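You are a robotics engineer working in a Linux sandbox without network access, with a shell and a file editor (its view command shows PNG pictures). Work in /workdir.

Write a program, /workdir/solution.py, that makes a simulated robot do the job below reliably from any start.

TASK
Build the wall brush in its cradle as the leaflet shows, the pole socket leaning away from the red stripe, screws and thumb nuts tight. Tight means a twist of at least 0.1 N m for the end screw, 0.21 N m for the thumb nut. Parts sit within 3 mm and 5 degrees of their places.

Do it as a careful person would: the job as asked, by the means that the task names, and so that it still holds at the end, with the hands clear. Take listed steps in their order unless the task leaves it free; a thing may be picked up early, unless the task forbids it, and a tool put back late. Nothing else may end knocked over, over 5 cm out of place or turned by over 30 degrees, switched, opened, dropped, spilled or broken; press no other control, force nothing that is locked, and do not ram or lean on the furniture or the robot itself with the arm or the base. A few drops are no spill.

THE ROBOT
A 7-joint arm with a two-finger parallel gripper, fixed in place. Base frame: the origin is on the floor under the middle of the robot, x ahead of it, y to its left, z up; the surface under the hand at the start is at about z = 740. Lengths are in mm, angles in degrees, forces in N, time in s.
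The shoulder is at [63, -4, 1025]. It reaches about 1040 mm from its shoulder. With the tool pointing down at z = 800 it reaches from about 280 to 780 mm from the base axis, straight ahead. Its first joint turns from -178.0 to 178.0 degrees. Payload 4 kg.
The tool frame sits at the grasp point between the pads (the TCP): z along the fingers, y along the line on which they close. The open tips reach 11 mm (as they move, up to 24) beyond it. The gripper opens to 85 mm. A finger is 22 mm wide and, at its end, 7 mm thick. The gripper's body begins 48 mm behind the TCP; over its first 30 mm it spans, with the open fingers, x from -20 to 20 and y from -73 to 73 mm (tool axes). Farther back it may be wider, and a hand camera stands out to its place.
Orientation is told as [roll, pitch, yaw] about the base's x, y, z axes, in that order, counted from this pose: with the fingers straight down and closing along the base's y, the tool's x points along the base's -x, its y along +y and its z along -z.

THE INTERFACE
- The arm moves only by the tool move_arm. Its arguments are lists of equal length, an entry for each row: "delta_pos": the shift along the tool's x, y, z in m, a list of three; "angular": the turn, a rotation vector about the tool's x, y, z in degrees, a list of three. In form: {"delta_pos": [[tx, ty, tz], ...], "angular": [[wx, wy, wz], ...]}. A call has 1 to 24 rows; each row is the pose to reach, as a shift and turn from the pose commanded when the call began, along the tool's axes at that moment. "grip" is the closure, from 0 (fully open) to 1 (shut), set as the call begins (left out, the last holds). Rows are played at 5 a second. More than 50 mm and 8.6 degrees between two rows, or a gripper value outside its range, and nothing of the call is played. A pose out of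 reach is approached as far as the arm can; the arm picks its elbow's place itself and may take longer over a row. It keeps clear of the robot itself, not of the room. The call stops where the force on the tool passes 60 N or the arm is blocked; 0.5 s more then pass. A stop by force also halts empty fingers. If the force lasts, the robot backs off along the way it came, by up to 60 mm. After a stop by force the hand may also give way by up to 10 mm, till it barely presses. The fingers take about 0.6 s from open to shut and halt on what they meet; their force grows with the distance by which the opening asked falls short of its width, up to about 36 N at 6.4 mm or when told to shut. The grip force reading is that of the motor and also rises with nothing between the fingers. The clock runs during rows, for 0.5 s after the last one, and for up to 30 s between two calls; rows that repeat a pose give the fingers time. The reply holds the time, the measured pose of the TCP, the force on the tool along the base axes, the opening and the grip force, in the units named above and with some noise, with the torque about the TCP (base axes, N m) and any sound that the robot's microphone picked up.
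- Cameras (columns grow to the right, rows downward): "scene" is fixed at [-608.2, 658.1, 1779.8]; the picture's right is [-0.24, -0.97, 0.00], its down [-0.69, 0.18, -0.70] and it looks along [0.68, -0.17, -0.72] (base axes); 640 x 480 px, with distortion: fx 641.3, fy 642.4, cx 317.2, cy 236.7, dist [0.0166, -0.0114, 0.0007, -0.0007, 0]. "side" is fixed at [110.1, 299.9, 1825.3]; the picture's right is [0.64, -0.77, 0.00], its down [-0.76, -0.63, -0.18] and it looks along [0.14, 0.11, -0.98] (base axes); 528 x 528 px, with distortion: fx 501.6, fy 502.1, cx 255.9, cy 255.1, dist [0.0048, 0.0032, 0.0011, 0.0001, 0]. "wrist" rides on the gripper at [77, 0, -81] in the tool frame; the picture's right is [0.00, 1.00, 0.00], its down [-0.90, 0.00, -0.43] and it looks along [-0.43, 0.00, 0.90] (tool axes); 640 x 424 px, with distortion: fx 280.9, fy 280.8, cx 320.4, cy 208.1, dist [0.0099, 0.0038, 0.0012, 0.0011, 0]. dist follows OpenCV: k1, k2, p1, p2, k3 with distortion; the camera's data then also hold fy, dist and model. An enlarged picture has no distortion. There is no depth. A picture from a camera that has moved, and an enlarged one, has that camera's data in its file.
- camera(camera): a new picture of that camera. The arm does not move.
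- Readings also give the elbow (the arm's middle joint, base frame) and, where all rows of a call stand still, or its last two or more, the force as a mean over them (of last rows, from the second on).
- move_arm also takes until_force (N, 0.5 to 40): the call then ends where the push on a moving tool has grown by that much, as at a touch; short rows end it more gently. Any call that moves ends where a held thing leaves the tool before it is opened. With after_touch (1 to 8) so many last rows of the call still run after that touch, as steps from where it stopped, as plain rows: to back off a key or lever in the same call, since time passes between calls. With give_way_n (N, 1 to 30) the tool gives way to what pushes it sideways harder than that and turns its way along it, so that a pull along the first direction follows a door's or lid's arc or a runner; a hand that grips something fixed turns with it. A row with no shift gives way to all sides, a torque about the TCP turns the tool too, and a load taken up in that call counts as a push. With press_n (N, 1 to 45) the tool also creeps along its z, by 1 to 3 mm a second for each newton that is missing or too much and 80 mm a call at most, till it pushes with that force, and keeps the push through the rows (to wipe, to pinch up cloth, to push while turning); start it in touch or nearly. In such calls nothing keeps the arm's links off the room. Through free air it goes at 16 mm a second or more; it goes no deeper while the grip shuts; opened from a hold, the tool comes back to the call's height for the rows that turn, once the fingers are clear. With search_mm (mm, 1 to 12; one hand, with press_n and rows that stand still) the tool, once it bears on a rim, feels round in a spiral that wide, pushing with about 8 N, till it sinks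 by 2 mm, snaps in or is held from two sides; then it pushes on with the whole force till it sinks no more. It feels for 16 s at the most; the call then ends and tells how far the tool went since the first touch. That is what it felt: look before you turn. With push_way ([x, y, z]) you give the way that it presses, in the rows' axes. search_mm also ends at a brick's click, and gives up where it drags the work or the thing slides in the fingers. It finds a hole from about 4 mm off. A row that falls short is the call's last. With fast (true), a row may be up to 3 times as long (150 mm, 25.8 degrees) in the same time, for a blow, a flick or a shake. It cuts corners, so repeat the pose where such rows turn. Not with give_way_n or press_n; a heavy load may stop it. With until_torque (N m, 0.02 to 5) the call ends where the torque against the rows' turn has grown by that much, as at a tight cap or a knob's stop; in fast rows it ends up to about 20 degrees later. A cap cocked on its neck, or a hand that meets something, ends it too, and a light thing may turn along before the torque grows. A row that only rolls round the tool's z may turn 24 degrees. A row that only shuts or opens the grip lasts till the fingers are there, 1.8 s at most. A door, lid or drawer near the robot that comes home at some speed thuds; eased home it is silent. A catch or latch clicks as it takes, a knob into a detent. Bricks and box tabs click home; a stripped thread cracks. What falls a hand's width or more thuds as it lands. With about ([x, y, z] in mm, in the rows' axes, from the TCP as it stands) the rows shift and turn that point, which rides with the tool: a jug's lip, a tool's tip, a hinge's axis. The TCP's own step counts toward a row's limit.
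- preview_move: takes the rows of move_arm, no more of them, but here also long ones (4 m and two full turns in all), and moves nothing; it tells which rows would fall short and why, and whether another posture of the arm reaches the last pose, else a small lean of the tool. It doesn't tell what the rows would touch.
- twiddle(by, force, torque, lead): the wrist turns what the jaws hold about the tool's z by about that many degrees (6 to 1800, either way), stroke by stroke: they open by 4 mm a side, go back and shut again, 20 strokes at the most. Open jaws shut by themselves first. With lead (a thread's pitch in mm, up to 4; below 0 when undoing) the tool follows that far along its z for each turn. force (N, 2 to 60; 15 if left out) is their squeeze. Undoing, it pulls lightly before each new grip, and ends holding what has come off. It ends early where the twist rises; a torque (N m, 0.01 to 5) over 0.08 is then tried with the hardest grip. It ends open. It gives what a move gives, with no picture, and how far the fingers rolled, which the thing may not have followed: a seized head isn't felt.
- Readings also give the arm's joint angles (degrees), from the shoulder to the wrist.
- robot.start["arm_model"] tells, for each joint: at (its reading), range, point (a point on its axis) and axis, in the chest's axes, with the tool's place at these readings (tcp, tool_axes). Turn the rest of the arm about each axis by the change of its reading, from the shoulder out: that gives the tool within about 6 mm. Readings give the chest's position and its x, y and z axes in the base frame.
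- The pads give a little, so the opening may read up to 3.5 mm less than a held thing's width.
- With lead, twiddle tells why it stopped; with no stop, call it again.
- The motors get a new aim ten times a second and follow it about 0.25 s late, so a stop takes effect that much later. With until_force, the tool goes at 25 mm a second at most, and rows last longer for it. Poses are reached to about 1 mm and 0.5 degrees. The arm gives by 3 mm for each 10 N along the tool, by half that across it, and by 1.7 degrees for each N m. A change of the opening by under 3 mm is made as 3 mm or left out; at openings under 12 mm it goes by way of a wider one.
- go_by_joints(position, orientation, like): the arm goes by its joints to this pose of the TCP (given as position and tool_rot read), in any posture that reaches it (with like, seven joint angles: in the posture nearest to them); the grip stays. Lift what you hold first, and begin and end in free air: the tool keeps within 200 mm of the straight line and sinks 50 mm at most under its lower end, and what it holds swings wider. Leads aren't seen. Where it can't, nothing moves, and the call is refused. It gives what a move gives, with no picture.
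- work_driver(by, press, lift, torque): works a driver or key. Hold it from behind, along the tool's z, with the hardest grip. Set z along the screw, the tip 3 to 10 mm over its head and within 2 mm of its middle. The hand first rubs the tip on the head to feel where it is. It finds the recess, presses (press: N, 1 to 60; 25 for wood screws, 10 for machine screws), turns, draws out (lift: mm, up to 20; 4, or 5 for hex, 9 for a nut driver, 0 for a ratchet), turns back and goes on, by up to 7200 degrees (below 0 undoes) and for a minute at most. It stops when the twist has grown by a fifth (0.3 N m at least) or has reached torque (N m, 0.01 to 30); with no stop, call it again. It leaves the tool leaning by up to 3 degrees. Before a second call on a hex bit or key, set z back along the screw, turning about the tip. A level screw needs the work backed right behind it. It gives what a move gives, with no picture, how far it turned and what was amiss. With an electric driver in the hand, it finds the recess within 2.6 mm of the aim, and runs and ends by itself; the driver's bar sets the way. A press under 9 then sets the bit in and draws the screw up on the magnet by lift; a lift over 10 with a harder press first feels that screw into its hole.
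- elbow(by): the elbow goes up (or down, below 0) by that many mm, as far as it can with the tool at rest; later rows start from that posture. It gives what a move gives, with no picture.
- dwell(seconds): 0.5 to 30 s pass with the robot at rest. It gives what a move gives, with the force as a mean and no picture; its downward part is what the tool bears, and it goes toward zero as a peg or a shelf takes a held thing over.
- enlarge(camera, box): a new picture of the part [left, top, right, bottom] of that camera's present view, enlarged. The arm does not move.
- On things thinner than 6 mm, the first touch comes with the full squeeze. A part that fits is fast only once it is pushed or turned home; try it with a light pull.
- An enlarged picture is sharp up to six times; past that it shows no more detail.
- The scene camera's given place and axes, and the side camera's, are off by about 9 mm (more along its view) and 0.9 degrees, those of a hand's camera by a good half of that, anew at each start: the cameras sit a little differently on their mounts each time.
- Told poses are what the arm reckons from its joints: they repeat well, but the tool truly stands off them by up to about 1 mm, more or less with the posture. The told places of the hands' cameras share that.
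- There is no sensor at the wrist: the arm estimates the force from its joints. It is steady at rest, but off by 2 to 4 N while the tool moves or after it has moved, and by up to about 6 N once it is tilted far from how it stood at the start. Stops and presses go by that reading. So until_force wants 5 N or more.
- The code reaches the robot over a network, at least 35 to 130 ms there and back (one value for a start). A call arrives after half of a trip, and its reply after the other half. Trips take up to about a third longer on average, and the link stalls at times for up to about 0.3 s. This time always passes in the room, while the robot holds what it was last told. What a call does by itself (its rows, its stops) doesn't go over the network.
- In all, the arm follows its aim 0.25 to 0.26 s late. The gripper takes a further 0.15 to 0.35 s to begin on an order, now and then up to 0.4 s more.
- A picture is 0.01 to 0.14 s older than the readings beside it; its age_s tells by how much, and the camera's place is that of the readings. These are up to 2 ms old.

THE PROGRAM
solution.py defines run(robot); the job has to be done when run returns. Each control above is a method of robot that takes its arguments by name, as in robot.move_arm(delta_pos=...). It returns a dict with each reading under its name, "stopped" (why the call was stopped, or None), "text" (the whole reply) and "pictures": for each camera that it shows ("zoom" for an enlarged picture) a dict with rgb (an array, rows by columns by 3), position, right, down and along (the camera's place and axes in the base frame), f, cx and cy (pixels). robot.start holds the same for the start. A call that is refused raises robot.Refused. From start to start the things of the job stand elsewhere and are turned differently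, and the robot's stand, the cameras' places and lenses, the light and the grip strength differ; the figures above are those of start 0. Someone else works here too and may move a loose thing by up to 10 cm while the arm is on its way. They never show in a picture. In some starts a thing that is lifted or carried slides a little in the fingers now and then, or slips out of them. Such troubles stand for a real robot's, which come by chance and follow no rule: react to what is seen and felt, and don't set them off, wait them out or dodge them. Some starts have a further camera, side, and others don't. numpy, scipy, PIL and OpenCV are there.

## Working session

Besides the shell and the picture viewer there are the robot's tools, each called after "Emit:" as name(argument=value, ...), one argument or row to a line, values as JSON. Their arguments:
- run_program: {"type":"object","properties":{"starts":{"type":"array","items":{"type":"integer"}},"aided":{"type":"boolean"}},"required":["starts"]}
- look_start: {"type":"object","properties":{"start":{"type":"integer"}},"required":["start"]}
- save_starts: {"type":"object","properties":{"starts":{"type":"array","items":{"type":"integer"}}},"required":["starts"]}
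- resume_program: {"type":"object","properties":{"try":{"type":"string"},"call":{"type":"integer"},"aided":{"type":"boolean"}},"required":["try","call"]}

Start 0 reads:
clock: 0.0
position: [366.1, 277.5, 1031.1]
tool_rot: [-0.1, 0.0, 0.0]
contact_force: [0.0, 0.0, 0.0]
moment: [0.0, 0.0, 0.0]
gripper_width: 85.2
gripper_force: 0.1
joint angles: [35.7, 15.8, -8.5, 90.9, 2.5, 73.5, 135.5]
elbow: [156.0, 62.1, 1430.0]
chest position: [0.0, -0.0, 1024.6]
chest axes: [[1.0, 0.0, 0.0], [0.0, 1.0, 0.0], [0.0, 0.0, 1.0]]
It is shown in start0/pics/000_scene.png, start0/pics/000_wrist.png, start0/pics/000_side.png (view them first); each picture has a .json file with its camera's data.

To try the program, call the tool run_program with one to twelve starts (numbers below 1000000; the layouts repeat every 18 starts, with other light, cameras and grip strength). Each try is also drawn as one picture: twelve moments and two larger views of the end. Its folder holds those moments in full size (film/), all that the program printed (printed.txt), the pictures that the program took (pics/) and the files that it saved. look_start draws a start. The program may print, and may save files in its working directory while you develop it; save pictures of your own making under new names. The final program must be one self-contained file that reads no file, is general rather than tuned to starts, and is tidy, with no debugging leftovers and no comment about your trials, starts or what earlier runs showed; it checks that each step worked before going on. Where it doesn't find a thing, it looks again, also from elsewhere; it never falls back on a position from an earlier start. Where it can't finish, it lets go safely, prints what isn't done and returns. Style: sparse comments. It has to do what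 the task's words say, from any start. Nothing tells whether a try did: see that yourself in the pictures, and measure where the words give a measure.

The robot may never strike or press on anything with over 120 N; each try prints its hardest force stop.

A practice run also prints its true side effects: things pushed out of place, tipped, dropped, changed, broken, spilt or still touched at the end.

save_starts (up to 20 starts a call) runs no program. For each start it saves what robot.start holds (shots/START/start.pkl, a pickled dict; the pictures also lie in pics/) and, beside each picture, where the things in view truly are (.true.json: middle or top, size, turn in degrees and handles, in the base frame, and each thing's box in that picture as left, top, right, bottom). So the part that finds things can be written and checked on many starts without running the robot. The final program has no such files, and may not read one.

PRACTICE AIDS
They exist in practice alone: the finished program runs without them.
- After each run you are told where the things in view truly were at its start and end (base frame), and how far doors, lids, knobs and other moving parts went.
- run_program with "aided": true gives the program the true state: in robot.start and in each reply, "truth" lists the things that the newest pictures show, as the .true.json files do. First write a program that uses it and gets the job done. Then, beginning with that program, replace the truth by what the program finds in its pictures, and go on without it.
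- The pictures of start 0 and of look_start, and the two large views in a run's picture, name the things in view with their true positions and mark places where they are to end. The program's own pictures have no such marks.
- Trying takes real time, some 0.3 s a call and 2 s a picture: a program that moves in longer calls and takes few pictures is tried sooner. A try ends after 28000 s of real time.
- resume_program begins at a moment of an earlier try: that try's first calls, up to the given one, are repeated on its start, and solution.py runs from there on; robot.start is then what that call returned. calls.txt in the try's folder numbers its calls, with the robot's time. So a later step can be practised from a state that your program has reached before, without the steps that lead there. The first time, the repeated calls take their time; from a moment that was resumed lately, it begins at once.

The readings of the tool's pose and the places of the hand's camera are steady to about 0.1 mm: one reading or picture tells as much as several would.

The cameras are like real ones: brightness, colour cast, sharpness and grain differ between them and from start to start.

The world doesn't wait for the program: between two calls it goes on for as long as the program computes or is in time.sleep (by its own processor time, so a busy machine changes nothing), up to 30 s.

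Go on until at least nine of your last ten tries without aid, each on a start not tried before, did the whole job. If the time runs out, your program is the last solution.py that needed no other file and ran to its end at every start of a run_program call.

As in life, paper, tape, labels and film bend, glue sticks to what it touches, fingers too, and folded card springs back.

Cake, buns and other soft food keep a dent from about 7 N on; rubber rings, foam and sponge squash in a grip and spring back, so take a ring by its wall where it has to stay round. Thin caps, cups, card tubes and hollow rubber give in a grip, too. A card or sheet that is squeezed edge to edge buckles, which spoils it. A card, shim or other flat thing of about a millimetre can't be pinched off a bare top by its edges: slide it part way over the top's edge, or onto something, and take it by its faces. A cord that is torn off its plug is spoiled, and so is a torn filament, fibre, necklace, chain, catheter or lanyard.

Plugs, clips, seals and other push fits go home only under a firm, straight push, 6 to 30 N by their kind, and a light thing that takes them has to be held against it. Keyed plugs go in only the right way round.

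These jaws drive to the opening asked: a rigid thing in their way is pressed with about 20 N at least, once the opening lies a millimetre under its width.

```bash
cd /workdir; ls -laR . | head -50; cat start0/pics/*.json; nproc; free -g; python3 -c "import cv2, scipy, numpy; print(cv2.__version__, scipy.__version__, numpy.__version__)"
```

```text
.:
total 16
drwxr-xr-x  4 agent agent 4096 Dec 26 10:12 .
drwxr-xr-x 22 root  root  4096 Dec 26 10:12 ..
drwxr-xr-x  2 agent agent 4096 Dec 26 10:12 pics
drwxr-xr-x  3 agent agent 4096 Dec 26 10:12 start0

./pics:
total 8
drwxr-xr-x 2 agent agent 4096 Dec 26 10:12 .
drwxr-xr-x 4 agent agent 4096 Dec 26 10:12 ..

./start0:
total 12
drwxr-xr-x 3 agent agent 4096 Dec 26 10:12 .
drwxr-xr-x 4 agent agent 4096 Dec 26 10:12 ..
drwxr-xr-x 2 agent agent 4096 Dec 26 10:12 pics

./start0/pics:
total 1204
drwxr-xr-x 2 agent agent   4096 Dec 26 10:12 .
drwxr-xr-x 3 agent agent   4096 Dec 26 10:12 ..
-rw-r--r-- 1 agent agent    277 Jan  1  1970 000_scene.json
-rw-r--r-- 1 agent agent 469743 Jan  1  1970 000_scene.png
-rw-r--r-- 1 agent agent    273 Jan  1  1970 000_side.json
-rw-r--r-- 1 agent agent 352962 Jan  1  1970 000_side.png
-rw-r--r-- 1 agent agent    272 Jan  1  1970 000_wrist.json
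-rw-r--r-- 1 agent agent 383627 Jan  1  1970 000_wrist.png
{"position": [-608.2, 658.1, 1779.8], "right": [-0.2446, -0.9696, 0.0], "down": [-0.6939, 0.1751, -0.6985], "along": [0.6773, -0.1709, -0.7156], "f": 641.3, "cx": 317.2, "cy": 236.7, "fy": 642.4, "dist": [0.0166, -0.0114, 0.0007, -0.0007, 0], "model": "radial", "age_s": 0.023}{"position": [110.1, 299.9, 1825.3], "right": [0.6398, -0.7685, 0.0], "down": [-0.7565, -0.6298, -0.1763], "along": [0.1355, 0.1128, -0.9843], "f": 501.6, "cx": 255.9, "cy": 255.1, "fy": 502.1, "dist": [0.0048, 0.0032, 0.0011, 0.0001, 0], "model": "radial", "age_s": 0.039}{"position": [287.5, 278.0, 1112.5], "right": [-0.0002, 1.0, -0.0011], "down": [0.9016, 0.0007, 0.4326], "along": [0.4326, -0.0009, -0.9016], "f": 280.9, "cx": 320.4, "cy": 208.1, "fy": 280.8, "dist": [0.0099, 0.0038, 0.0012, 0.0011, 0], "model": "radial", "age_s": 0.056}2
               total        used        free      shared  buff/cache   available
Mem:               3           0           3           0           0           3
Swap:              0           0           0
4.12.0 1.16.1 2.3.5
```

View /workdir/start0/pics/000_scene.png

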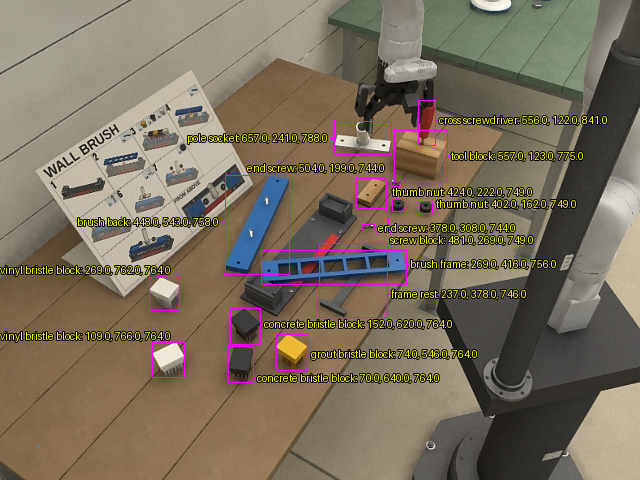

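View /workdir/start0/pics/000_wrist.png

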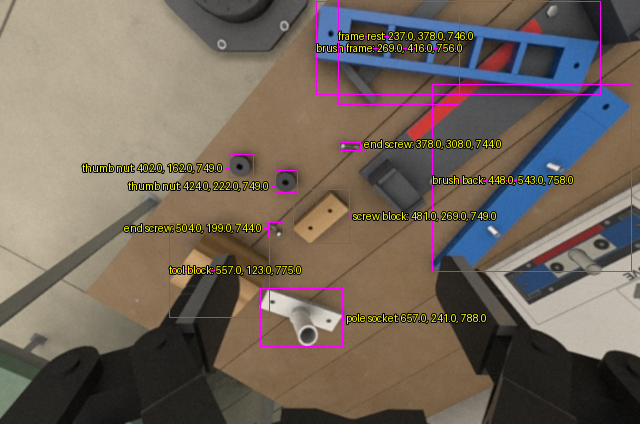

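View /workdir/start0/pics/000_side.png

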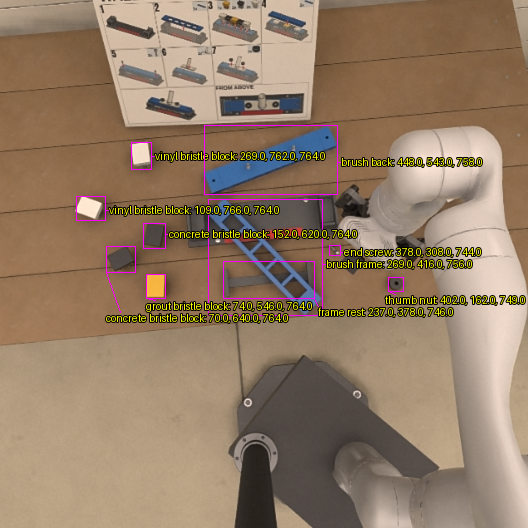

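Emit:
save_starts(
  starts=[0,1,2,3,4,5,6,7,8,9,10,11,12,13,14,15,16,17],
)

```text
shots/0: start.pkl, pics/000_scene.true.json, pics/000_wrist.true.json, pics/000_side.true.json
shots/1: start.pkl, pics/000_scene.true.json, pics/000_wrist.true.json, pics/000_side.true.json
shots/2: start.pkl, pics/000_scene.true.json, pics/000_wrist.true.json, pics/000_side.true.json
shots/3: start.pkl, pics/000_scene.true.json, pics/000_wrist.true.json, pics/000_side.true.json
shots/4: start.pkl, pics/000_scene.true.json, pics/000_wrist.true.json, pics/000_side.true.json
shots/5: start.pkl, pics/000_scene.true.json, pics/000_wrist.true.json, pics/000_side.true.json
shots/6: start.pkl, pics/000_scene.true.json, pics/000_wrist.true.json, pics/000_side.true.json
shots/7: start.pkl, pics/000_scene.true.json, pics/000_wrist.true.json, pics/000_side.true.json
shots/8: start.pkl, pics/000_scene.true.json, pics/000_wrist.true.json, pics/000_side.true.json
shots/9: start.pkl, pics/000_scene.true.json, pics/000_wrist.true.json, pics/000_side.true.json
shots/10: start.pkl, pics/000_scene.true.json, pics/000_wrist.true.json, pics/000_side.true.json
shots/11: start.pkl, pics/000_scene.true.json, pics/000_wrist.true.json, pics/000_side.true.json
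shots/12: start.pkl, pics/000_scene.true.json, pics/000_wrist.true.json, pics/000_side.true.json
shots/13: start.pkl, pics/000_scene.true.json, pics/000_wrist.true.json, pics/000_side.true.json
shots/14: start.pkl, pics/000_scene.true.json, pics/000_wrist.true.json, pics/000_side.true.json
shots/15: start.pkl, pics/000_scene.true.json, pics/000_wrist.true.json, pics/000_side.true.json
shots/16: start.pkl, pics/000_scene.true.json, pics/000_wrist.true.json, pics/000_side.true.json
shots/17: start.pkl, pics/000_scene.true.json, pics/000_wrist.true.json, pics/000_side.true.json
```

```bash
cd /workdir; ls -R shots | head -40; cat shots/0/pics/*scene*.true.json
```

```text
shots:
0
1
10
11
12
13
14
15
16
17
2
3
4
5
6
7
8
9

shots/0:
pics
start.pkl

shots/0/pics:
000_scene.json
000_scene.png
000_scene.true.json
000_side.json
000_side.png
000_side.true.json
000_wrist.json
000_wrist.png
000_wrist.true.json

shots/1:
pics
start.pkl

shots/1/pics:
{"time_s": 0.0, "things": [{"name": "brush frame", "centre": [269.0, 416.0, 756.0], "size": [300.0, 50.0, 12.0], "yaw": -97.0, "tilt": 7, "foot_top_z": [746.0, 767.0], "box": [261, 250, 406, 284]}, {"name": "vinyl bristle block", "centre": [109.0, 766.0, 764.0], "size": [46.0, 36.0, 48.0], "yaw": -71.0, "tilt": 0, "foot_top_z": [740.0, 788.0], "box": [152, 342, 184, 377]}, {"name": "concrete bristle block", "centre": [152.0, 620.0, 764.0], "size": [46.0, 36.0, 48.0], "yaw": 30.0, "tilt": 0, "foot_top_z": [740.0, 788.0], "box": [230, 308, 260, 344]}, {"name": "grout bristle block", "centre": [74.0, 546.0, 764.0], "size": [46.0, 36.0, 48.0], "yaw": -140.0, "tilt": 0, "foot_top_z": [740.0, 788.0], "box": [276, 334, 307, 370]}, {"name": "concrete bristle block", "centre": [70.0, 640.0, 764.0], "size": [46.0, 36.0, 48.0], "yaw": -22.0, "tilt":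 0, "foot_top_z": [740.0, 788.0], "box": [228, 346, 253, 382]}, {"name": "vinyl bristle block", "centre": [269.0, 762.0, 764.0], "size": [46.0, 36.0, 48.0], "yaw": -131.0, "tilt": 0, "foot_top_z": [740.0, 788.0], "box": [149, 277, 179, 310]}, {"name": "brush back", "centre": [448.0, 543.0, 758.0], "size": [300.0, 50.0, 35.0], "yaw": -29.0, "tilt": 0, "foot_top_z": [740.0, 775.0], "box": [225, 175, 289, 274]}, {"name": "pole socket", "centre": [657.0, 241.0, 788.0], "size": [140.0, 74.0, 96.0], "yaw": 66.0, "tilt": 0, "foot_top_z": [740.0, 836.0], "box": [334, 121, 391, 154]}, {"name": "end screw", "centre": [378.0, 308.0, 744.0], "size": [11.0, 11.0, 26.0], "yaw": 86.0, "tilt": 82, "foot_top_z": [737.0, 751.0], "box": [362, 224, 374, 229]}, {"name": "thumb nut", "centre": [424.0, 222.0, 749.0], "size": [28.0, 28.0, 17.0], "yaw": -158.0, "tilt": 0, "foot_top_z": [740.0, 757.0], "box": [392, 199, 405, 211]}, {"name": "end screw", "centre": [504.0, 199.0, 744.0], "size": [11.0, 11.0, 26.0], "yaw": -138.0, "tilt": 82, "foot_top_z": [737.0, 751.0], "box": [391, 179, 401, 186]}, {"name": "thumb nut", "centre": [402.0, 162.0, 749.0], "size": [28.0, 28.0, 17.0], "yaw": 50.0, "tilt": 0, "foot_top_z": [740.0, 757.0], "box": [419, 201, 432, 213]}, {"name": "cross screwdriver", "centre": [556.0, 122.0, 841.0], "size": [32.0, 28.0, 190.0], "yaw": 51.0, "tilt": 1, "foot_top_z": [746.0, 936.0], "box": [418, 100, 435, 145]}, {"name": "screw block", "centre": [481.0, 269.0, 749.0], "size": [80.0, 36.0, 18.0], "yaw": -45.0, "tilt": 0, "foot_top_z": [740.0, 758.0], "box": [356, 178, 386, 208]}, {"name": "frame rest", "centre": [237.0, 378.0, 746.0], "size": [190.0, 60.0, 12.0], "yaw": -45.0, "tilt": 0, "foot_top_z": [740.0, 752.0], "box": [319, 243, 387, 317]}, {"name": "tool block", "centre":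 [557.0, 123.0, 775.0], "size": [105.0, 70.0, 70.0], "yaw": 51.0, "tilt": 0, "foot_top_z": [740.0, 810.0], "box": [394, 130, 447, 181]}]}
```

```bash
cd /workdir; python3 -c "
import pickle, numpy as np
s=pickle.load(open('shots/0/start.pkl','rb'))
for k,v in s.items():
    if k=='pictures':
        for c,p in v.items(): print(c,{a:(b if a!='rgb' else b.shape) for a,b in p.items()})
    else: print(k,':',v)
import cv2
for cam in ['scene','wrist','side']:
  for g in range(3):
    ims=[cv2.imread(f'shots/{i}/pics/000_{cam}.png') for i in range(g*6,g*6+6)]
    print([i.shape for i in ims])
    h=max(i.shape[0] for i in ims); w=max(i.shape[1] for i in ims)
    ims=[cv2.copyMakeBorder(i,0,h-i.shape[0],0,w-i.shape[1],0) for i in ims]
    cv2.imwrite(f'pics/m_{cam}_{g}.png',np.vstack([np.hstack(ims[:3]),np.hstack(ims[3:])]))
"
```

```text
stopped : None
text : clock: 0.0
position: [366.1, 277.5, 1031.1]
tool_rot: [-0.1, 0.0, 0.0]
contact_force: [0.0, 0.0, 0.0]
moment: [0.0, 0.0, 0.0]
gripper_width: 85.2
gripper_force: 0.1
joint angles: [35.7, 15.8, -8.5, 90.9, 2.5, 73.5, 135.5]
elbow: [156.0, 62.1, 1430.0]
chest position: [0.0, -0.0, 1024.6]
chest axes: [[1.0, 0.0, 0.0], [0.0, 1.0, 0.0], [0.0, 0.0, 1.0]]
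clock : 0.0
position : [366.1, 277.5, 1031.1]
tool_rot : [-0.1, 0.0, 0.0]
contact_force : [0.0, 0.0, 0.0]
moment : [0.0, 0.0, 0.0]
gripper_width : 85.2
gripper_force : 0.1
joint angles : [35.7, 15.8, -8.5, 90.9, 2.5, 73.5, 135.5]
elbow : [156.0, 62.1, 1430.0]
chest position : [0.0, -0.0, 1024.6]
chest axes : [[1.0, 0.0, 0.0], [0.0, 1.0, 0.0], [0.0, 0.0, 1.0]]
scene {'position': array([-608.2,  658.1, 1779.8]), 'right': array([-0.2446, -0.9696,  0.    ]), 'down': array([-0.6939,  0.1751, -0.6985]), 'along': array([ 0.6773, -0.1709, -0.7156]), 'f': 641.3, 'cx': 317.2, 'cy': 236.7, 'fy': 642.4, 'dist': array([ 0.0166, -0.0114,  0.0007, -0.0007,  0.    ]), 'model': 'radial', 'age_s': 0.023, 'rgb': (480, 640, 3)}
wrist {'position': array([ 287.5,  278. , 1112.5]), 'right': array([-2.0e-04,  1.0e+00, -1.1e-03]), 'down': array([9.016e-01, 7.000e-04, 4.326e-01]), 'along': array([ 4.326e-01, -9.000e-04, -9.016e-01]), 'f': 280.9, 'cx': 320.4, 'cy': 208.1, 'fy': 280.8, 'dist': array([0.0099, 0.0038, 0.0012, 0.0011, 0.    ]), 'model': 'radial', 'age_s': 0.056, 'rgb': (424, 640, 3)}
side {'position': array([ 110.1,  299.9, 1825.3]), 'right': array([ 0.6398, -0.7685,  0.    ]), 'down': array([-0.7565, -0.6298, -0.1763]), 'along': array([ 0.1355,  0.1128, -0.9843]), 'f': 501.6, 'cx': 255.9, 'cy': 255.1, 'fy': 502.1, 'dist': array([0.0048, 0.0032, 0.0011, 0.0001, 0.    ]), 'model': 'radial', 'age_s': 0.039, 'rgb': (528, 528, 3)}
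arm_model : {'at': [35.68, 15.81, -8.47, 90.93, 2.49, 73.45, 135.46], 'range': [[-175.0, 175.0], [-126.0, 126.0], [-175.0, 175.0], [2.0, 145.0], [-175.0, 175.0], [-117.0, 117.0], [-175.0, 175.0]], 'point': [[60.0, 0.0, -128.4], [63.1, -4.4, 0.0], [113.4, 23.9, 202.4], [155.5, 61.9, 405.1], [293.6, 206.6, 346.0], [365.9, 277.9, 315.8], [365.9, 277.8, 148.3]], 'axis': [[0.0, 0.0, 1.0], [-0.5832, 0.8123, 0.0], [-0.2213, -0.1589, -0.9622], [-0.692, 0.7208, 0.0401], [-0.6835, -0.672, 0.285], [-0.7014, 0.7127, -0.0014], [-0.0008, 0.0012, 1.0]], 'slides': [False, False, False, False, False, False, False], 'tcp': [366.0, 277.6, 6.3], 'tool_axes': [[-1.0, -0.0001, -0.0008], [-0.0001, 1.0, -0.0012], [0.0008, -0.0012, -1.0]]}
[(480, 640, 3), (480, 640, 3), (480, 640, 3), (480, 640, 3), (480, 640, 3), (480, 640, 3)]
[(480, 640, 3), (480, 640, 3), (480, 640, 3), (480, 640, 3), (480, 640, 3), (480, 640, 3)]
[(480, 640, 3), (480, 640, 3), (480, 640, 3), (480, 640, 3), (480, 640, 3), (480, 640, 3)]
[(424, 640, 3), (424, 640, 3), (424, 640, 3), (424, 640, 3), (424, 640, 3), (424, 640, 3)]
[(424, 640, 3), (424, 640, 3), (424, 640, 3), (424, 640, 3), (424, 640, 3), (424, 640, 3)]
[(424, 640, 3), (424, 640, 3), (424, 640, 3), (424, 640, 3), (424, 640, 3), (424, 640, 3)]
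[(528, 528, 3), (528, 528, 3), (528, 528, 3), (528, 528, 3), (528, 528, 3), (528, 528, 3)]
[(528, 528, 3), (528, 528, 3), (528, 528, 3), (528, 528, 3), (528, 528, 3), (528, 528, 3)]
[(528, 528, 3), (528, 528, 3), (528, 528, 3), (528, 528, 3), (528, 528, 3), (528, 528, 3)]
```

View /workdir/pics/m_scene_0.png

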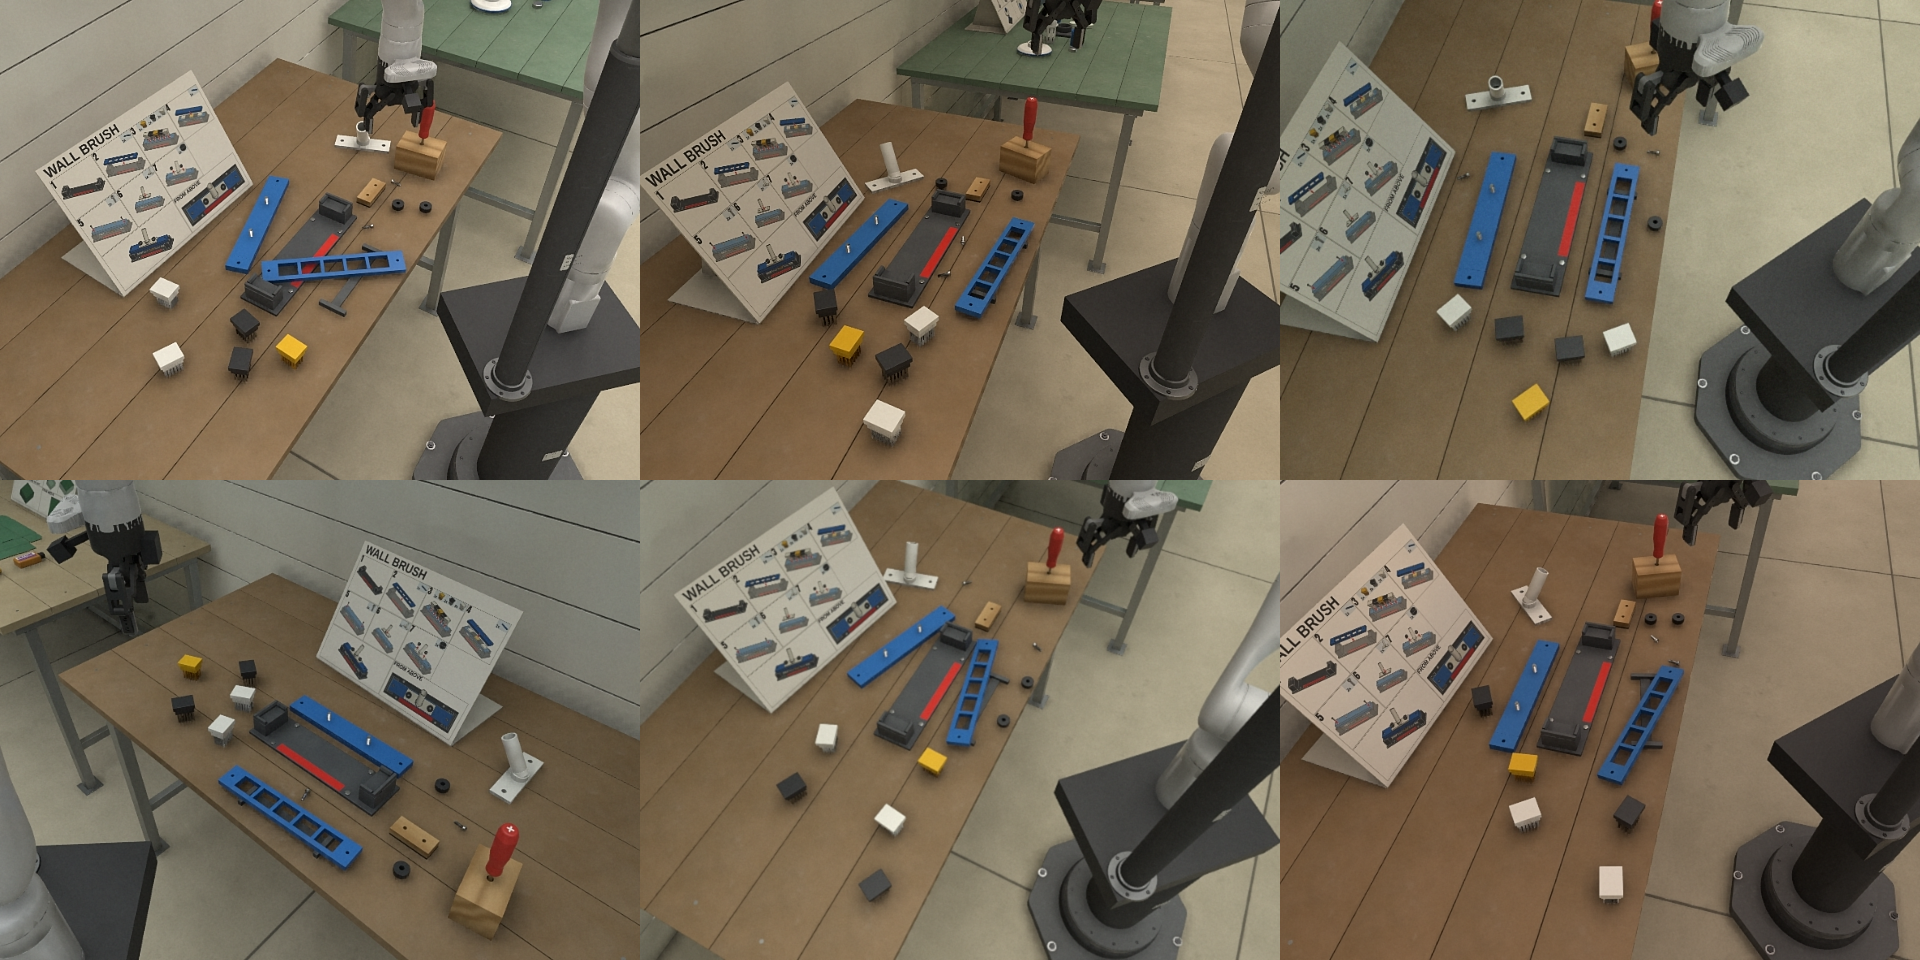

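View /workdir/pics/m_scene_1.png

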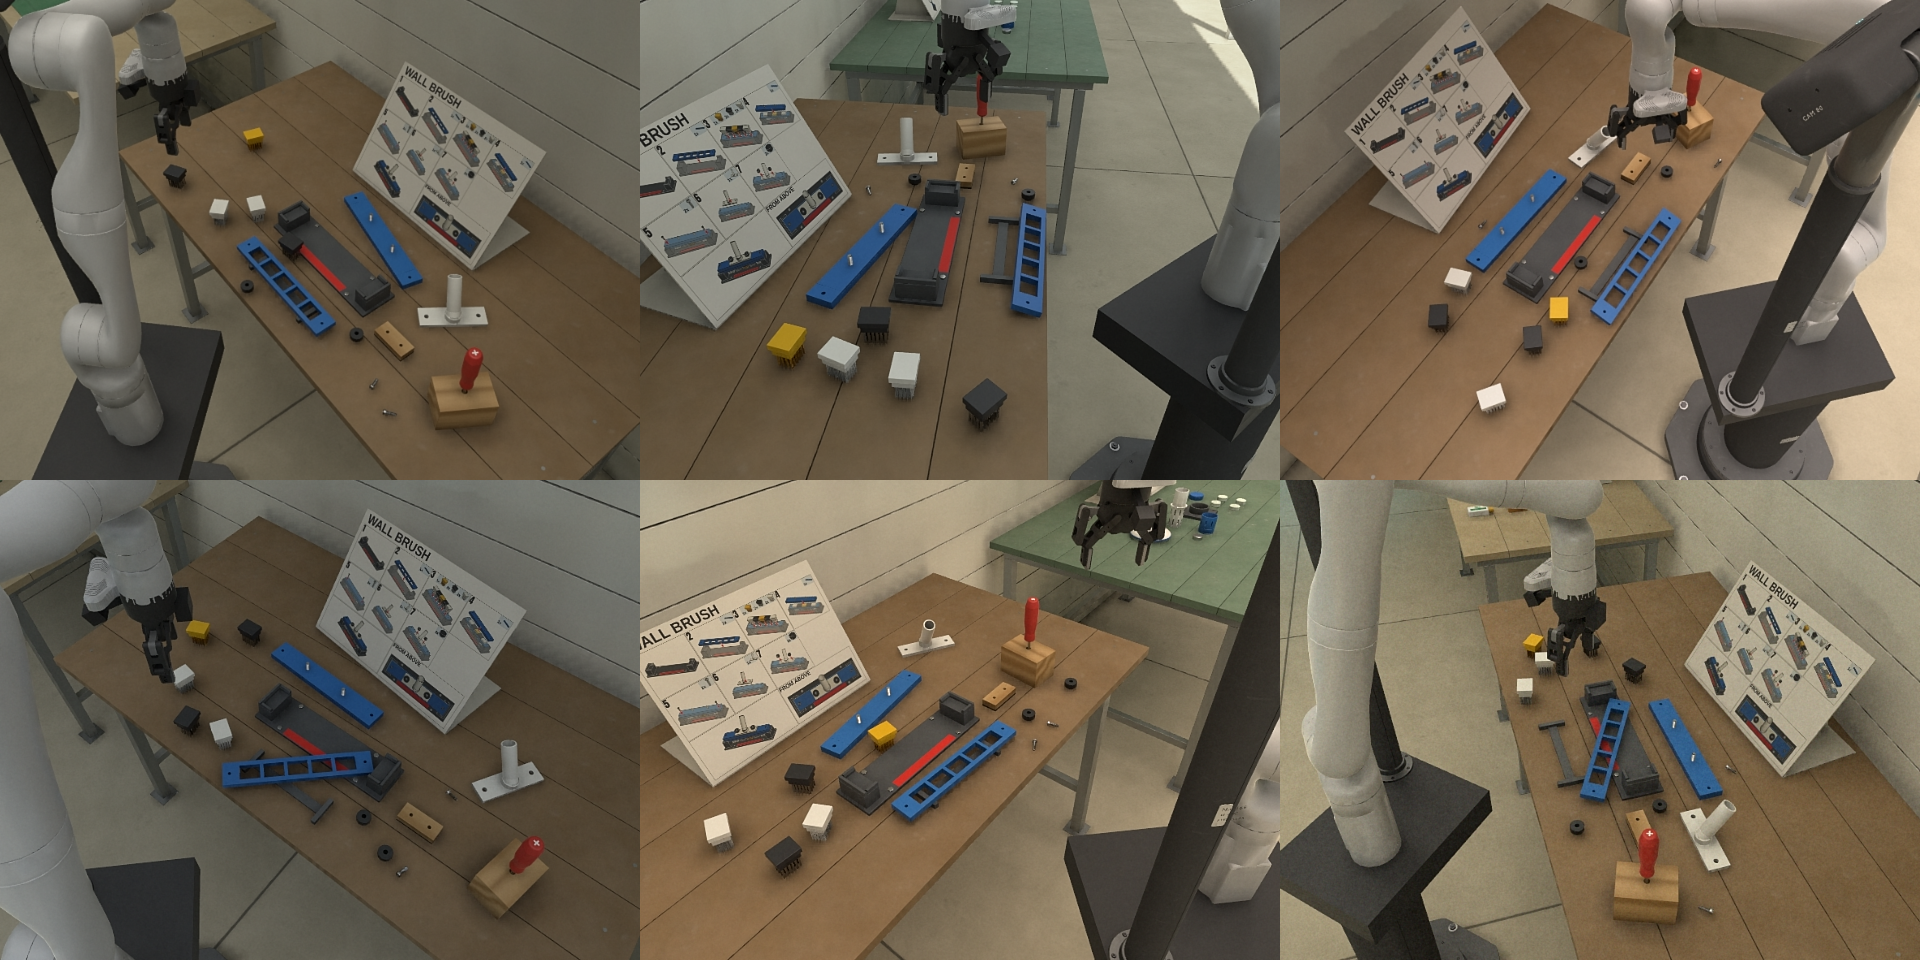

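View /workdir/pics/m_scene_2.png

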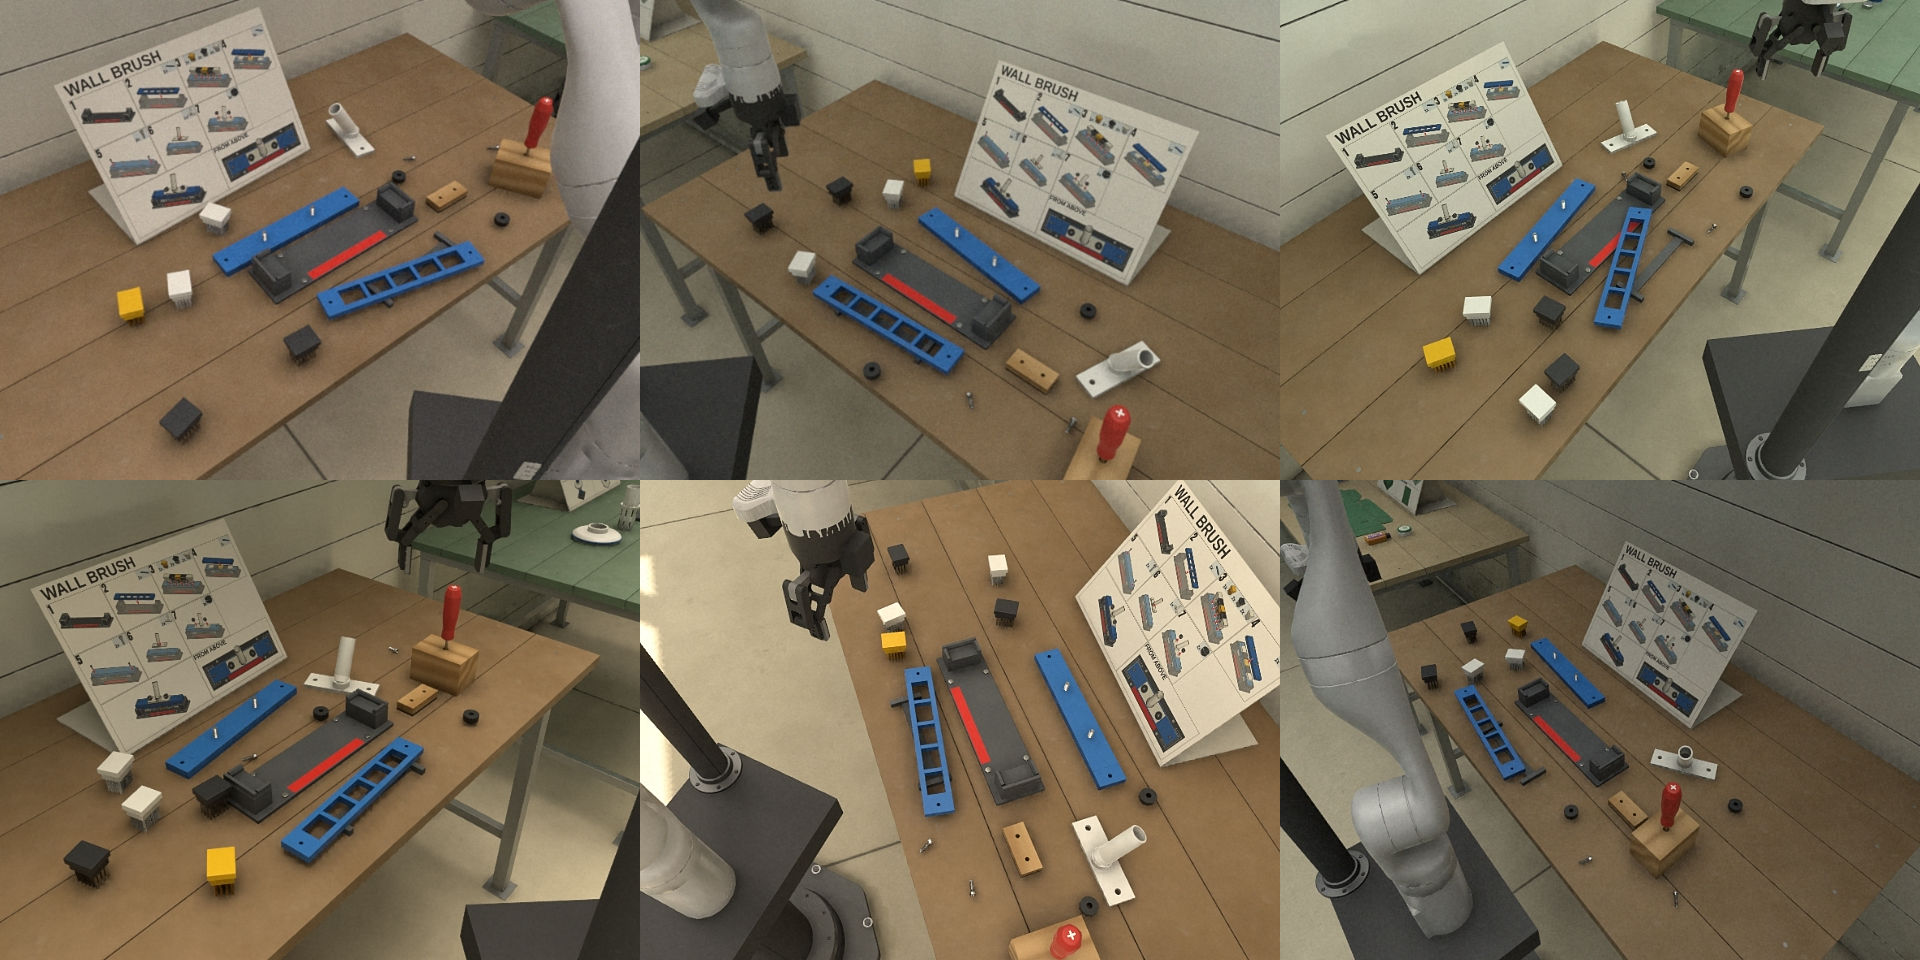

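```bash
cd /workdir; python3 -c "
import pickle, json, glob, numpy as np
for i in range(18):
    s=pickle.load(open(f'shots/{i}/start.pkl','rb'))
    th={}
    for f in glob.glob(f'shots/{i}/pics/*.true.json'):
        for t in json.load(open(f))['things']:
            th[(t['name'],tuple(t['centre']))]=t
    print(i,s['position'],s['tool_rot'],s['joint angles'],s['chest position'],len(th))
    if i<3:
      for k in sorted(th):
        t=th[k]; print('    ',t['name'],t['centre'],t['size'],t['yaw'],t['tilt'],t['foot_top_z'],{a:b for a,b in t.items() if a not in ('name','centre','size','yaw','tilt','foot_top_z','box')})
"
cat > solution.py <<'E'
import numpy as np
from PIL import Image
def run(robot):
    for i,b in enumerate([[30,60,270,305],[35,120,155,210],[95,70,215,160],[130,140,260,240],[70,180,200,290],[135,85,215,155]]):
        r=robot.enlarge(camera='scene',box=b)
    for i,b in enumerate([[90,0,330,130],[200,0,330,70],[100,45,220,125],[205,50,325,130]]):
        r=robot.enlarge(camera='side',box=b)
    print({k:(v if k!='pictures' else {c:{a:(b if a!='rgb' else b.shape) for a,b in p.items()} for c,p in v.items()}) for k,v in r.items()})
E
```

```text
0 [366.1, 277.5, 1031.1] [-0.1, 0.0, 0.0] [35.7, 15.8, -8.5, 90.9, 2.5, 73.5, 135.5] [0.0, -0.0, 1024.6] 16
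     brush back [448.0, 543.0, 758.0] [300.0, 50.0, 35.0] -29.0 0 [740.0, 775.0] {}
     brush frame [269.0, 416.0, 756.0] [300.0, 50.0, 12.0] -97.0 7 [746.0, 767.0] {}
     concrete bristle block [70.0, 640.0, 764.0] [46.0, 36.0, 48.0] -22.0 0 [740.0, 788.0] {}
     concrete bristle block [152.0, 620.0, 764.0] [46.0, 36.0, 48.0] 30.0 0 [740.0, 788.0] {}
     cross screwdriver [556.0, 122.0, 841.0] [32.0, 28.0, 190.0] 51.0 1 [746.0, 936.0] {}
     end screw [378.0, 308.0, 744.0] [11.0, 11.0, 26.0] 86.0 82 [737.0, 751.0] {}
     end screw [504.0, 199.0, 744.0] [11.0, 11.0, 26.0] -138.0 82 [737.0, 751.0] {}
     frame rest [237.0, 378.0, 746.0] [190.0, 60.0, 12.0] -45.0 0 [740.0, 752.0] {}
     grout bristle block [74.0, 546.0, 764.0] [46.0, 36.0, 48.0] -140.0 0 [740.0, 788.0] {}
     pole socket [657.0, 241.0, 788.0] [140.0, 74.0, 96.0] 66.0 0 [740.0, 836.0] {}
     screw block [481.0, 269.0, 749.0] [80.0, 36.0, 18.0] -45.0 0 [740.0, 758.0] {}
     thumb nut [402.0, 162.0, 749.0] [28.0, 28.0, 17.0] 50.0 0 [740.0, 757.0] {}
     thumb nut [424.0, 222.0, 749.0] [28.0, 28.0, 17.0] -158.0 0 [740.0, 757.0] {}
     tool block [557.0, 123.0, 775.0] [105.0, 70.0, 70.0] 51.0 0 [740.0, 810.0] {}
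     vinyl bristle block [109.0, 766.0, 764.0] [46.0, 36.0, 48.0] -71.0 0 [740.0, 788.0] {}
     vinyl bristle block [269.0, 762.0, 764.0] [46.0, 36.0, 48.0] -131.0 0 [740.0, 788.0] {}
1 [450.0, 93.3, 1104.5] [0.0, 0.0, 0.0] [-31.1, 24.1, -68.4, 80.6, 22.3, 90.1, 144.6] [0.2, -0.2, 1024.7] 16
     brush back [476.0, 505.0, 758.0] [300.0, 50.0, 35.0] -50.0 0 [740.0, 775.0] {}
     brush frame [284.0, 291.0, 758.0] [300.0, 50.0, 12.0] -50.0 0 [752.0, 764.0] {}
     concrete bristle block [124.0, 563.0, 764.0] [46.0, 36.0, 48.0] 98.0 0 [740.0, 788.0] {}
     concrete bristle block [291.0, 627.0, 764.0] [46.0, 36.0, 48.0] -8.0 0 [740.0, 788.0] {}
     cross screwdriver [591.0, 46.0, 841.0] [32.0, 28.0, 190.0] 26.0 1 [746.0, 936.0] {}
     end screw [310.0, 396.0, 744.0] [11.0, 11.0, 26.0] 17.0 82 [736.0, 752.0] {}
     end screw [393.0, 315.0, 744.0] [11.0, 11.0, 26.0] -27.0 82 [737.0, 751.0] {}
     frame rest [284.0, 291.0, 746.0] [190.0, 60.0, 12.0] -50.0 0 [740.0, 752.0] {}
     grout bristle block [190.0, 618.0, 764.0] [46.0, 36.0, 48.0] -47.0 0 [740.0, 788.0] {}
     pole socket [693.0, 365.0, 788.0] [140.0, 74.0, 96.0] -84.0 0 [740.0, 836.0] {}
     screw block [552.0, 198.0, 749.0] [80.0, 36.0, 18.0] -45.0 0 [740.0, 758.0] {}
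     thumb nut [489.0, 127.0, 749.0] [28.0, 28.0, 17.0] 70.0 0 [740.0, 757.0] {}
     thumb nut [612.0, 267.0, 749.0] [28.0, 28.0, 17.0] -104.0 0 [740.0, 757.0] {}
     tool block [592.0, 47.0, 775.0] [105.0, 70.0, 70.0] 26.0 0 [740.0, 810.0] {}
     vinyl bristle block [32.0, 610.0, 764.0] [46.0, 36.0, 48.0] 39.0 0 [740.0, 788.0] {}
     vinyl bristle block [180.0, 494.0, 764.0] [46.0, 36.0, 48.0] 112.0 0 [740.0, 788.0] {}
2 [314.0, 278.0, 1101.6] [0.0, 0.0, 0.0] [46.5, 8.7, -1.1, 86.7, 0.2, 84.6, 132.4] [0.2, -0.0, 1024.8] 13
     brush back [541.0, 507.0, 758.0] [300.0, 50.0, 35.0] -42.0 0 [740.0, 775.0] {}
     brush frame [375.0, 327.0, 758.0] [300.0, 50.0, 12.0] -46.0 0 [752.0, 764.0] {}
     concrete bristle block [219.0, 528.0, 764.0] [46.0, 36.0, 48.0] 63.0 0 [740.0, 788.0] {}
     concrete bristle block [304.0, 591.0, 764.0] [46.0, 36.0, 48.0] 63.0 0 [740.0, 788.0] {}
     end screw [487.0, 148.0, 744.0] [11.0, 11.0, 26.0] 41.0 82 [737.0, 751.0] {}
     end screw [654.0, 501.0, 744.0] [11.0, 11.0, 26.0] 77.0 82 [737.0, 751.0] {}
     frame rest [375.0, 327.0, 746.0] [190.0, 60.0, 12.0] -46.0 0 [740.0, 752.0] {}
     grout bristle block [180.0, 625.0, 764.0] [46.0, 36.0, 48.0] -88.0 0 [740.0, 788.0] {}
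     pole socket [785.0, 342.0, 788.0] [140.0, 74.0, 96.0] 68.0 0 [740.0, 836.0] {}
     thumb nut [344.0, 253.0, 749.0] [28.0, 28.0, 17.0] -137.0 0 [740.0, 757.0] {}
     thumb nut [540.0, 194.0, 749.0] [28.0, 28.0, 17.0] 126.0 0 [740.0, 757.0] {}
     vinyl bristle block [187.0, 451.0, 764.0] [46.0, 36.0, 48.0] 76.0 0 [740.0, 788.0] {}
     vinyl bristle block [384.0, 652.0, 764.0] [46.0, 36.0, 48.0] 101.0 0 [740.0, 788.0] {}
3 [178.4, 381.0, 1101.7] [0.0, 0.0, 0.0] [72.4, 11.7, -0.2, 82.9, 0.1, 85.3, 107.4] [0.1, 0.0, 1024.7] 13
4 [454.4, 28.1, 1026.7] [0.1, -0.1, -0.1] [130.1, -45.2, 81.9, 96.6, 44.6, 90.9, 129.4] [-0.2, -0.1, 1024.7] 16
5 [387.6, 255.4, 1090.1] [0.0, 0.0, 0.0] [24.4, 15.2, -18.1, 81.4, 4.7, 84.1, 137.6] [0.2, 0.0, 1024.7] 16
6 [57.3, 456.3, 1049.9] [0.0, 0.0, 0.0] [89.3, 20.6, -1.3, 80.3, 0.5, 79.1, 89.4] [0.1, -0.1, 1024.8] 13
7 [487.1, 241.0, 996.1] [0.0, 0.0, 0.0] [15.5, 28.9, -22.4, 80.0, 11.0, 73.3, 141.5] [-0.0, 0.0, 1024.9] 16
8 [381.2, 257.4, 1005.2] [0.0, 0.0, 0.0] [26.8, 17.3, -15.6, 94.4, 4.9, 68.9, 136.5] [-0.0, 0.1, 1024.7] 16
9 [175.7, 424.8, 1060.3] [0.0, 0.0, 0.0] [74.4, 18.1, -0.2, 81.9, 0.1, 80.0, 105.3] [0.1, 0.1, 1024.9] 13
10 [448.7, 99.7, 1104.7] [0.0, 0.0, -0.1] [-28.1, 22.0, -63.2, 80.6, 19.6, 89.1, 146.3] [-0.1, 0.0, 1024.8] 15
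11 [292.3, 355.1, 1036.9] [0.0, 0.0, 0.0] [56.0, 16.7, -0.8, 88.3, 0.3, 74.9, 123.1] [-0.1, 0.1, 1024.9] 16
12 [469.7, -9.4, 1009.6] [0.0, -0.1, 0.0] [51.1, 39.2, 91.0, 96.4, -39.4, 85.6, -136.2] [0.1, -0.1, 1024.8] 16
13 [240.5, 392.3, 999.3] [0.1, 0.0, 0.0] [63.5, 19.3, -2.2, 91.9, 0.8, 68.8, 114.1] [0.0, 0.1, 1024.7] 13
14 [431.4, 63.3, 1102.9] [0.1, -0.1, 0.0] [-43.4, 26.9, -82.7, 85.0, 26.6, 91.1, 142.1] [0.1, 0.1, 1024.7] 16
15 [396.2, 233.1, 1104.2] [0.0, 0.0, 0.0] [22.6, 14.0, -15.9, 80.2, 3.8, 86.4, 141.6] [-0.0, -0.1, 1024.8] 15
16 [167.1, 336.5, 1097.2] [-0.1, 0.0, 0.0] [71.8, 5.7, -0.3, 91.1, 0.0, 83.4, 107.9] [-0.1, -0.1, 1024.6] 13
17 [177.1, 441.0, 1032.5] [0.0, 0.0, 0.0] [74.9, 21.0, -0.2, 82.9, 0.1, 76.1, 104.9] [0.1, 0.1, 1024.8] 13
```

Emit:
run_program(
  starts=[0],
  aided=true,
)

```text
start 0: the program ran to its end; ended at 1 s after 10 calls; force stops 0; side effects: none; picture: runs/002_start0/film.png
truly, at the start (base frame, mm): brush frame middle [269.0, 416.0, 756.0], turned -97.0 degrees; vinyl bristle block middle [109.0, 766.0, 764.0], turned -71.0 degrees; concrete bristle block middle [152.0, 620.0, 764.0], turned 30.0 degrees; grout bristle block middle [74.0, 546.0, 764.0], turned -140.0 degrees; concrete bristle block middle [70.0, 640.0, 764.0], turned -22.0 degrees; vinyl bristle block middle [269.0, 762.0, 764.0], turned -131.0 degrees; brush back middle [448.0, 543.0, 758.0], turned -29.0 degrees; pole socket middle [657.0, 241.0, 788.0], turned 66.0 degrees; end screw middle [378.0, 308.0, 744.0], turned 86.0 degrees; thumb nut middle [424.0, 222.0, 749.0], turned -158.0 degrees; end screw middle [504.0, 199.0, 744.0], turned -138.0 degrees; thumb nut middle [402.0, 162.0, 749.0], turned 50.0 degrees; cross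 screwdriver middle [556.0, 122.0, 841.0], turned 51.0 degrees; screw block middle [481.0, 269.0, 749.0], turned -45.0 degrees; frame rest middle [237.0, 378.0, 746.0], turned -45.0 degrees; tool block middle [557.0, 123.0, 775.0], turned 51.0 degrees
truly, at the end (base frame, mm): brush frame middle [269.0, 416.0, 756.0], turned -97.0 degrees; vinyl bristle block middle [109.0, 766.0, 764.0], turned -71.0 degrees; concrete bristle block middle [152.0, 620.0, 764.0], turned 30.0 degrees; grout bristle block middle [74.0, 546.0, 764.0], turned -140.0 degrees; concrete bristle block middle [70.0, 640.0, 764.0], turned -22.0 degrees; vinyl bristle block middle [269.0, 762.0, 764.0], turned -131.0 degrees; brush back middle [448.0, 543.0, 758.0], turned -29.0 degrees; pole socket middle [657.0, 241.0, 788.0], turned 66.0 degrees; end screw middle [378.0, 308.0, 744.0], turned 86.0 degrees; thumb nut middle [424.0, 222.0, 749.0], turned -158.0 degrees; end screw middle [504.0, 199.0, 744.0], turned -138.0 degrees; thumb nut middle [402.0, 162.0, 749.0], turned 50.0 degrees; cross screwdriver middle [556.0, 122.0, 841.0], turned 51.0 degrees; screw block middle [481.0, 269.0, 749.0], turned -45.0 degrees; frame rest middle [237.0, 378.0, 746.0], turned -45.0 degrees; tool block middle [557.0, 123.0, 775.0], turned 51.0 degrees
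0], 'yaw': -97.0, 'tilt': 7, 'foot_top_z': [746.0, 767.0]}, {'name': 'vinyl bristle block', 'centre': [109.0, 766.0, 764.0], 'size': [46.0, 36.0, 48.0], 'yaw': -71.0, 'tilt': 0, 'foot_top_z': [740.0, 788.0]}, {'name': 'concrete bristle block', 'centre': [152.0, 620.0, 764.0], 'size': [46.0, 36.0, 48.0], 'yaw': 30.0, 'tilt': 0, 'foot_top_z': [740.0, 788.0]}, {'name': 'grout bristle block', 'centre': [74.0, 546.0, 764.0], 'size': [46.0, 36.0, 48.0], 'yaw': -140.0, 'tilt': 0, 'foot_top_z': [740.0, 788.0]}, {'name': 'concrete bristle block', 'centre': [70.0, 640.0, 764.0], 'size': [46.0, 36.0, 48.0], 'yaw': -22.0, 'tilt': 0, 'foot_top_z': [740.0, 788.0]}, {'name': 'vinyl bristle block', 'centre': [269.0, 762.0, 764.0], 'size': [46.0, 36.0, 48.0], 'yaw': -131.0, 'tilt': 0, 'foot_top_z': [740.0, 788.0]}, {'name': 'brush back', 'centre': [448.0, 543.0, 758.0], 'size': [300.0, 50.0, 35.0], 'yaw': -29.0, 'tilt': 0, 'foot_top_z': [740.0, 775.0]}, {'name': 'pole socket', 'centre': [657.0, 241.0, 788.0], 'size': [140.0, 74.0, 96.0], 'yaw': 66.0, 'tilt': 0, 'foot_top_z': [740.0, 836.0]}, {'name': 'end screw', 'centre': [378.0, 308.0, 744.0], 'size': [11.0, 11.0, 26.0], 'yaw': 86.0, 'tilt': 82, 'foot_top_z': [737.0, 751.0]}, {'name': 'thumb nut', 'centre': [424.0, 222.0, 749.0], 'size': [28.0, 28.0, 17.0], 'yaw': -158.0, 'tilt': 0, 'foot_top_z': [740.0, 757.0]}, {'name': 'end screw', 'centre': [504.0, 199.0, 744.0], 'size': [11.0, 11.0, 26.0], 'yaw': -138.0, 'tilt': 82, 'foot_top_z': [737.0, 751.0]}, {'name': 'thumb nut', 'centre': [402.0, 162.0, 749.0], 'size': [28.0, 28.0, 17.0], 'yaw': 50.0, 'tilt': 0, 'foot_top_z': [740.0, 757.0]}, {'name': 'cross screwdriver', 'centre': [556.0, 122.0, 841.0], 'size': [32.0, 28.0, 190.0], 'yaw': 51.0, 'tilt': 1, 'foot_top_z': [746.0, 936.0]}, {'name':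 'screw block', 'centre': [481.0, 269.0, 749.0], 'size': [80.0, 36.0, 18.0], 'yaw': -45.0, 'tilt': 0, 'foot_top_z': [740.0, 758.0]}, {'name': 'frame rest', 'centre': [237.0, 378.0, 746.0], 'size': [190.0, 60.0, 12.0], 'yaw': -45.0, 'tilt': 0, 'foot_top_z': [740.0, 752.0]}, {'name': 'tool block', 'centre': [557.0, 123.0, 775.0], 'size': [105.0, 70.0, 70.0], 'yaw': 51.0, 'tilt': 0, 'foot_top_z': [740.0, 810.0]}], 'pictures': {'zoom': {'position': array([ 110.1,  299.9, 1825.3]), 'right': array([ 0.6398, -0.7685,  0.    ]), 'down': array([-0.7565, -0.6298, -0.1763]), 'along': array([ 0.1355,  0.1128, -0.9843]), 'f': 2206.5, 'cx': 223.9, 'cy': 989.7, 'age_s': 0.049, 'rgb': (528, 528, 3)}}}
```

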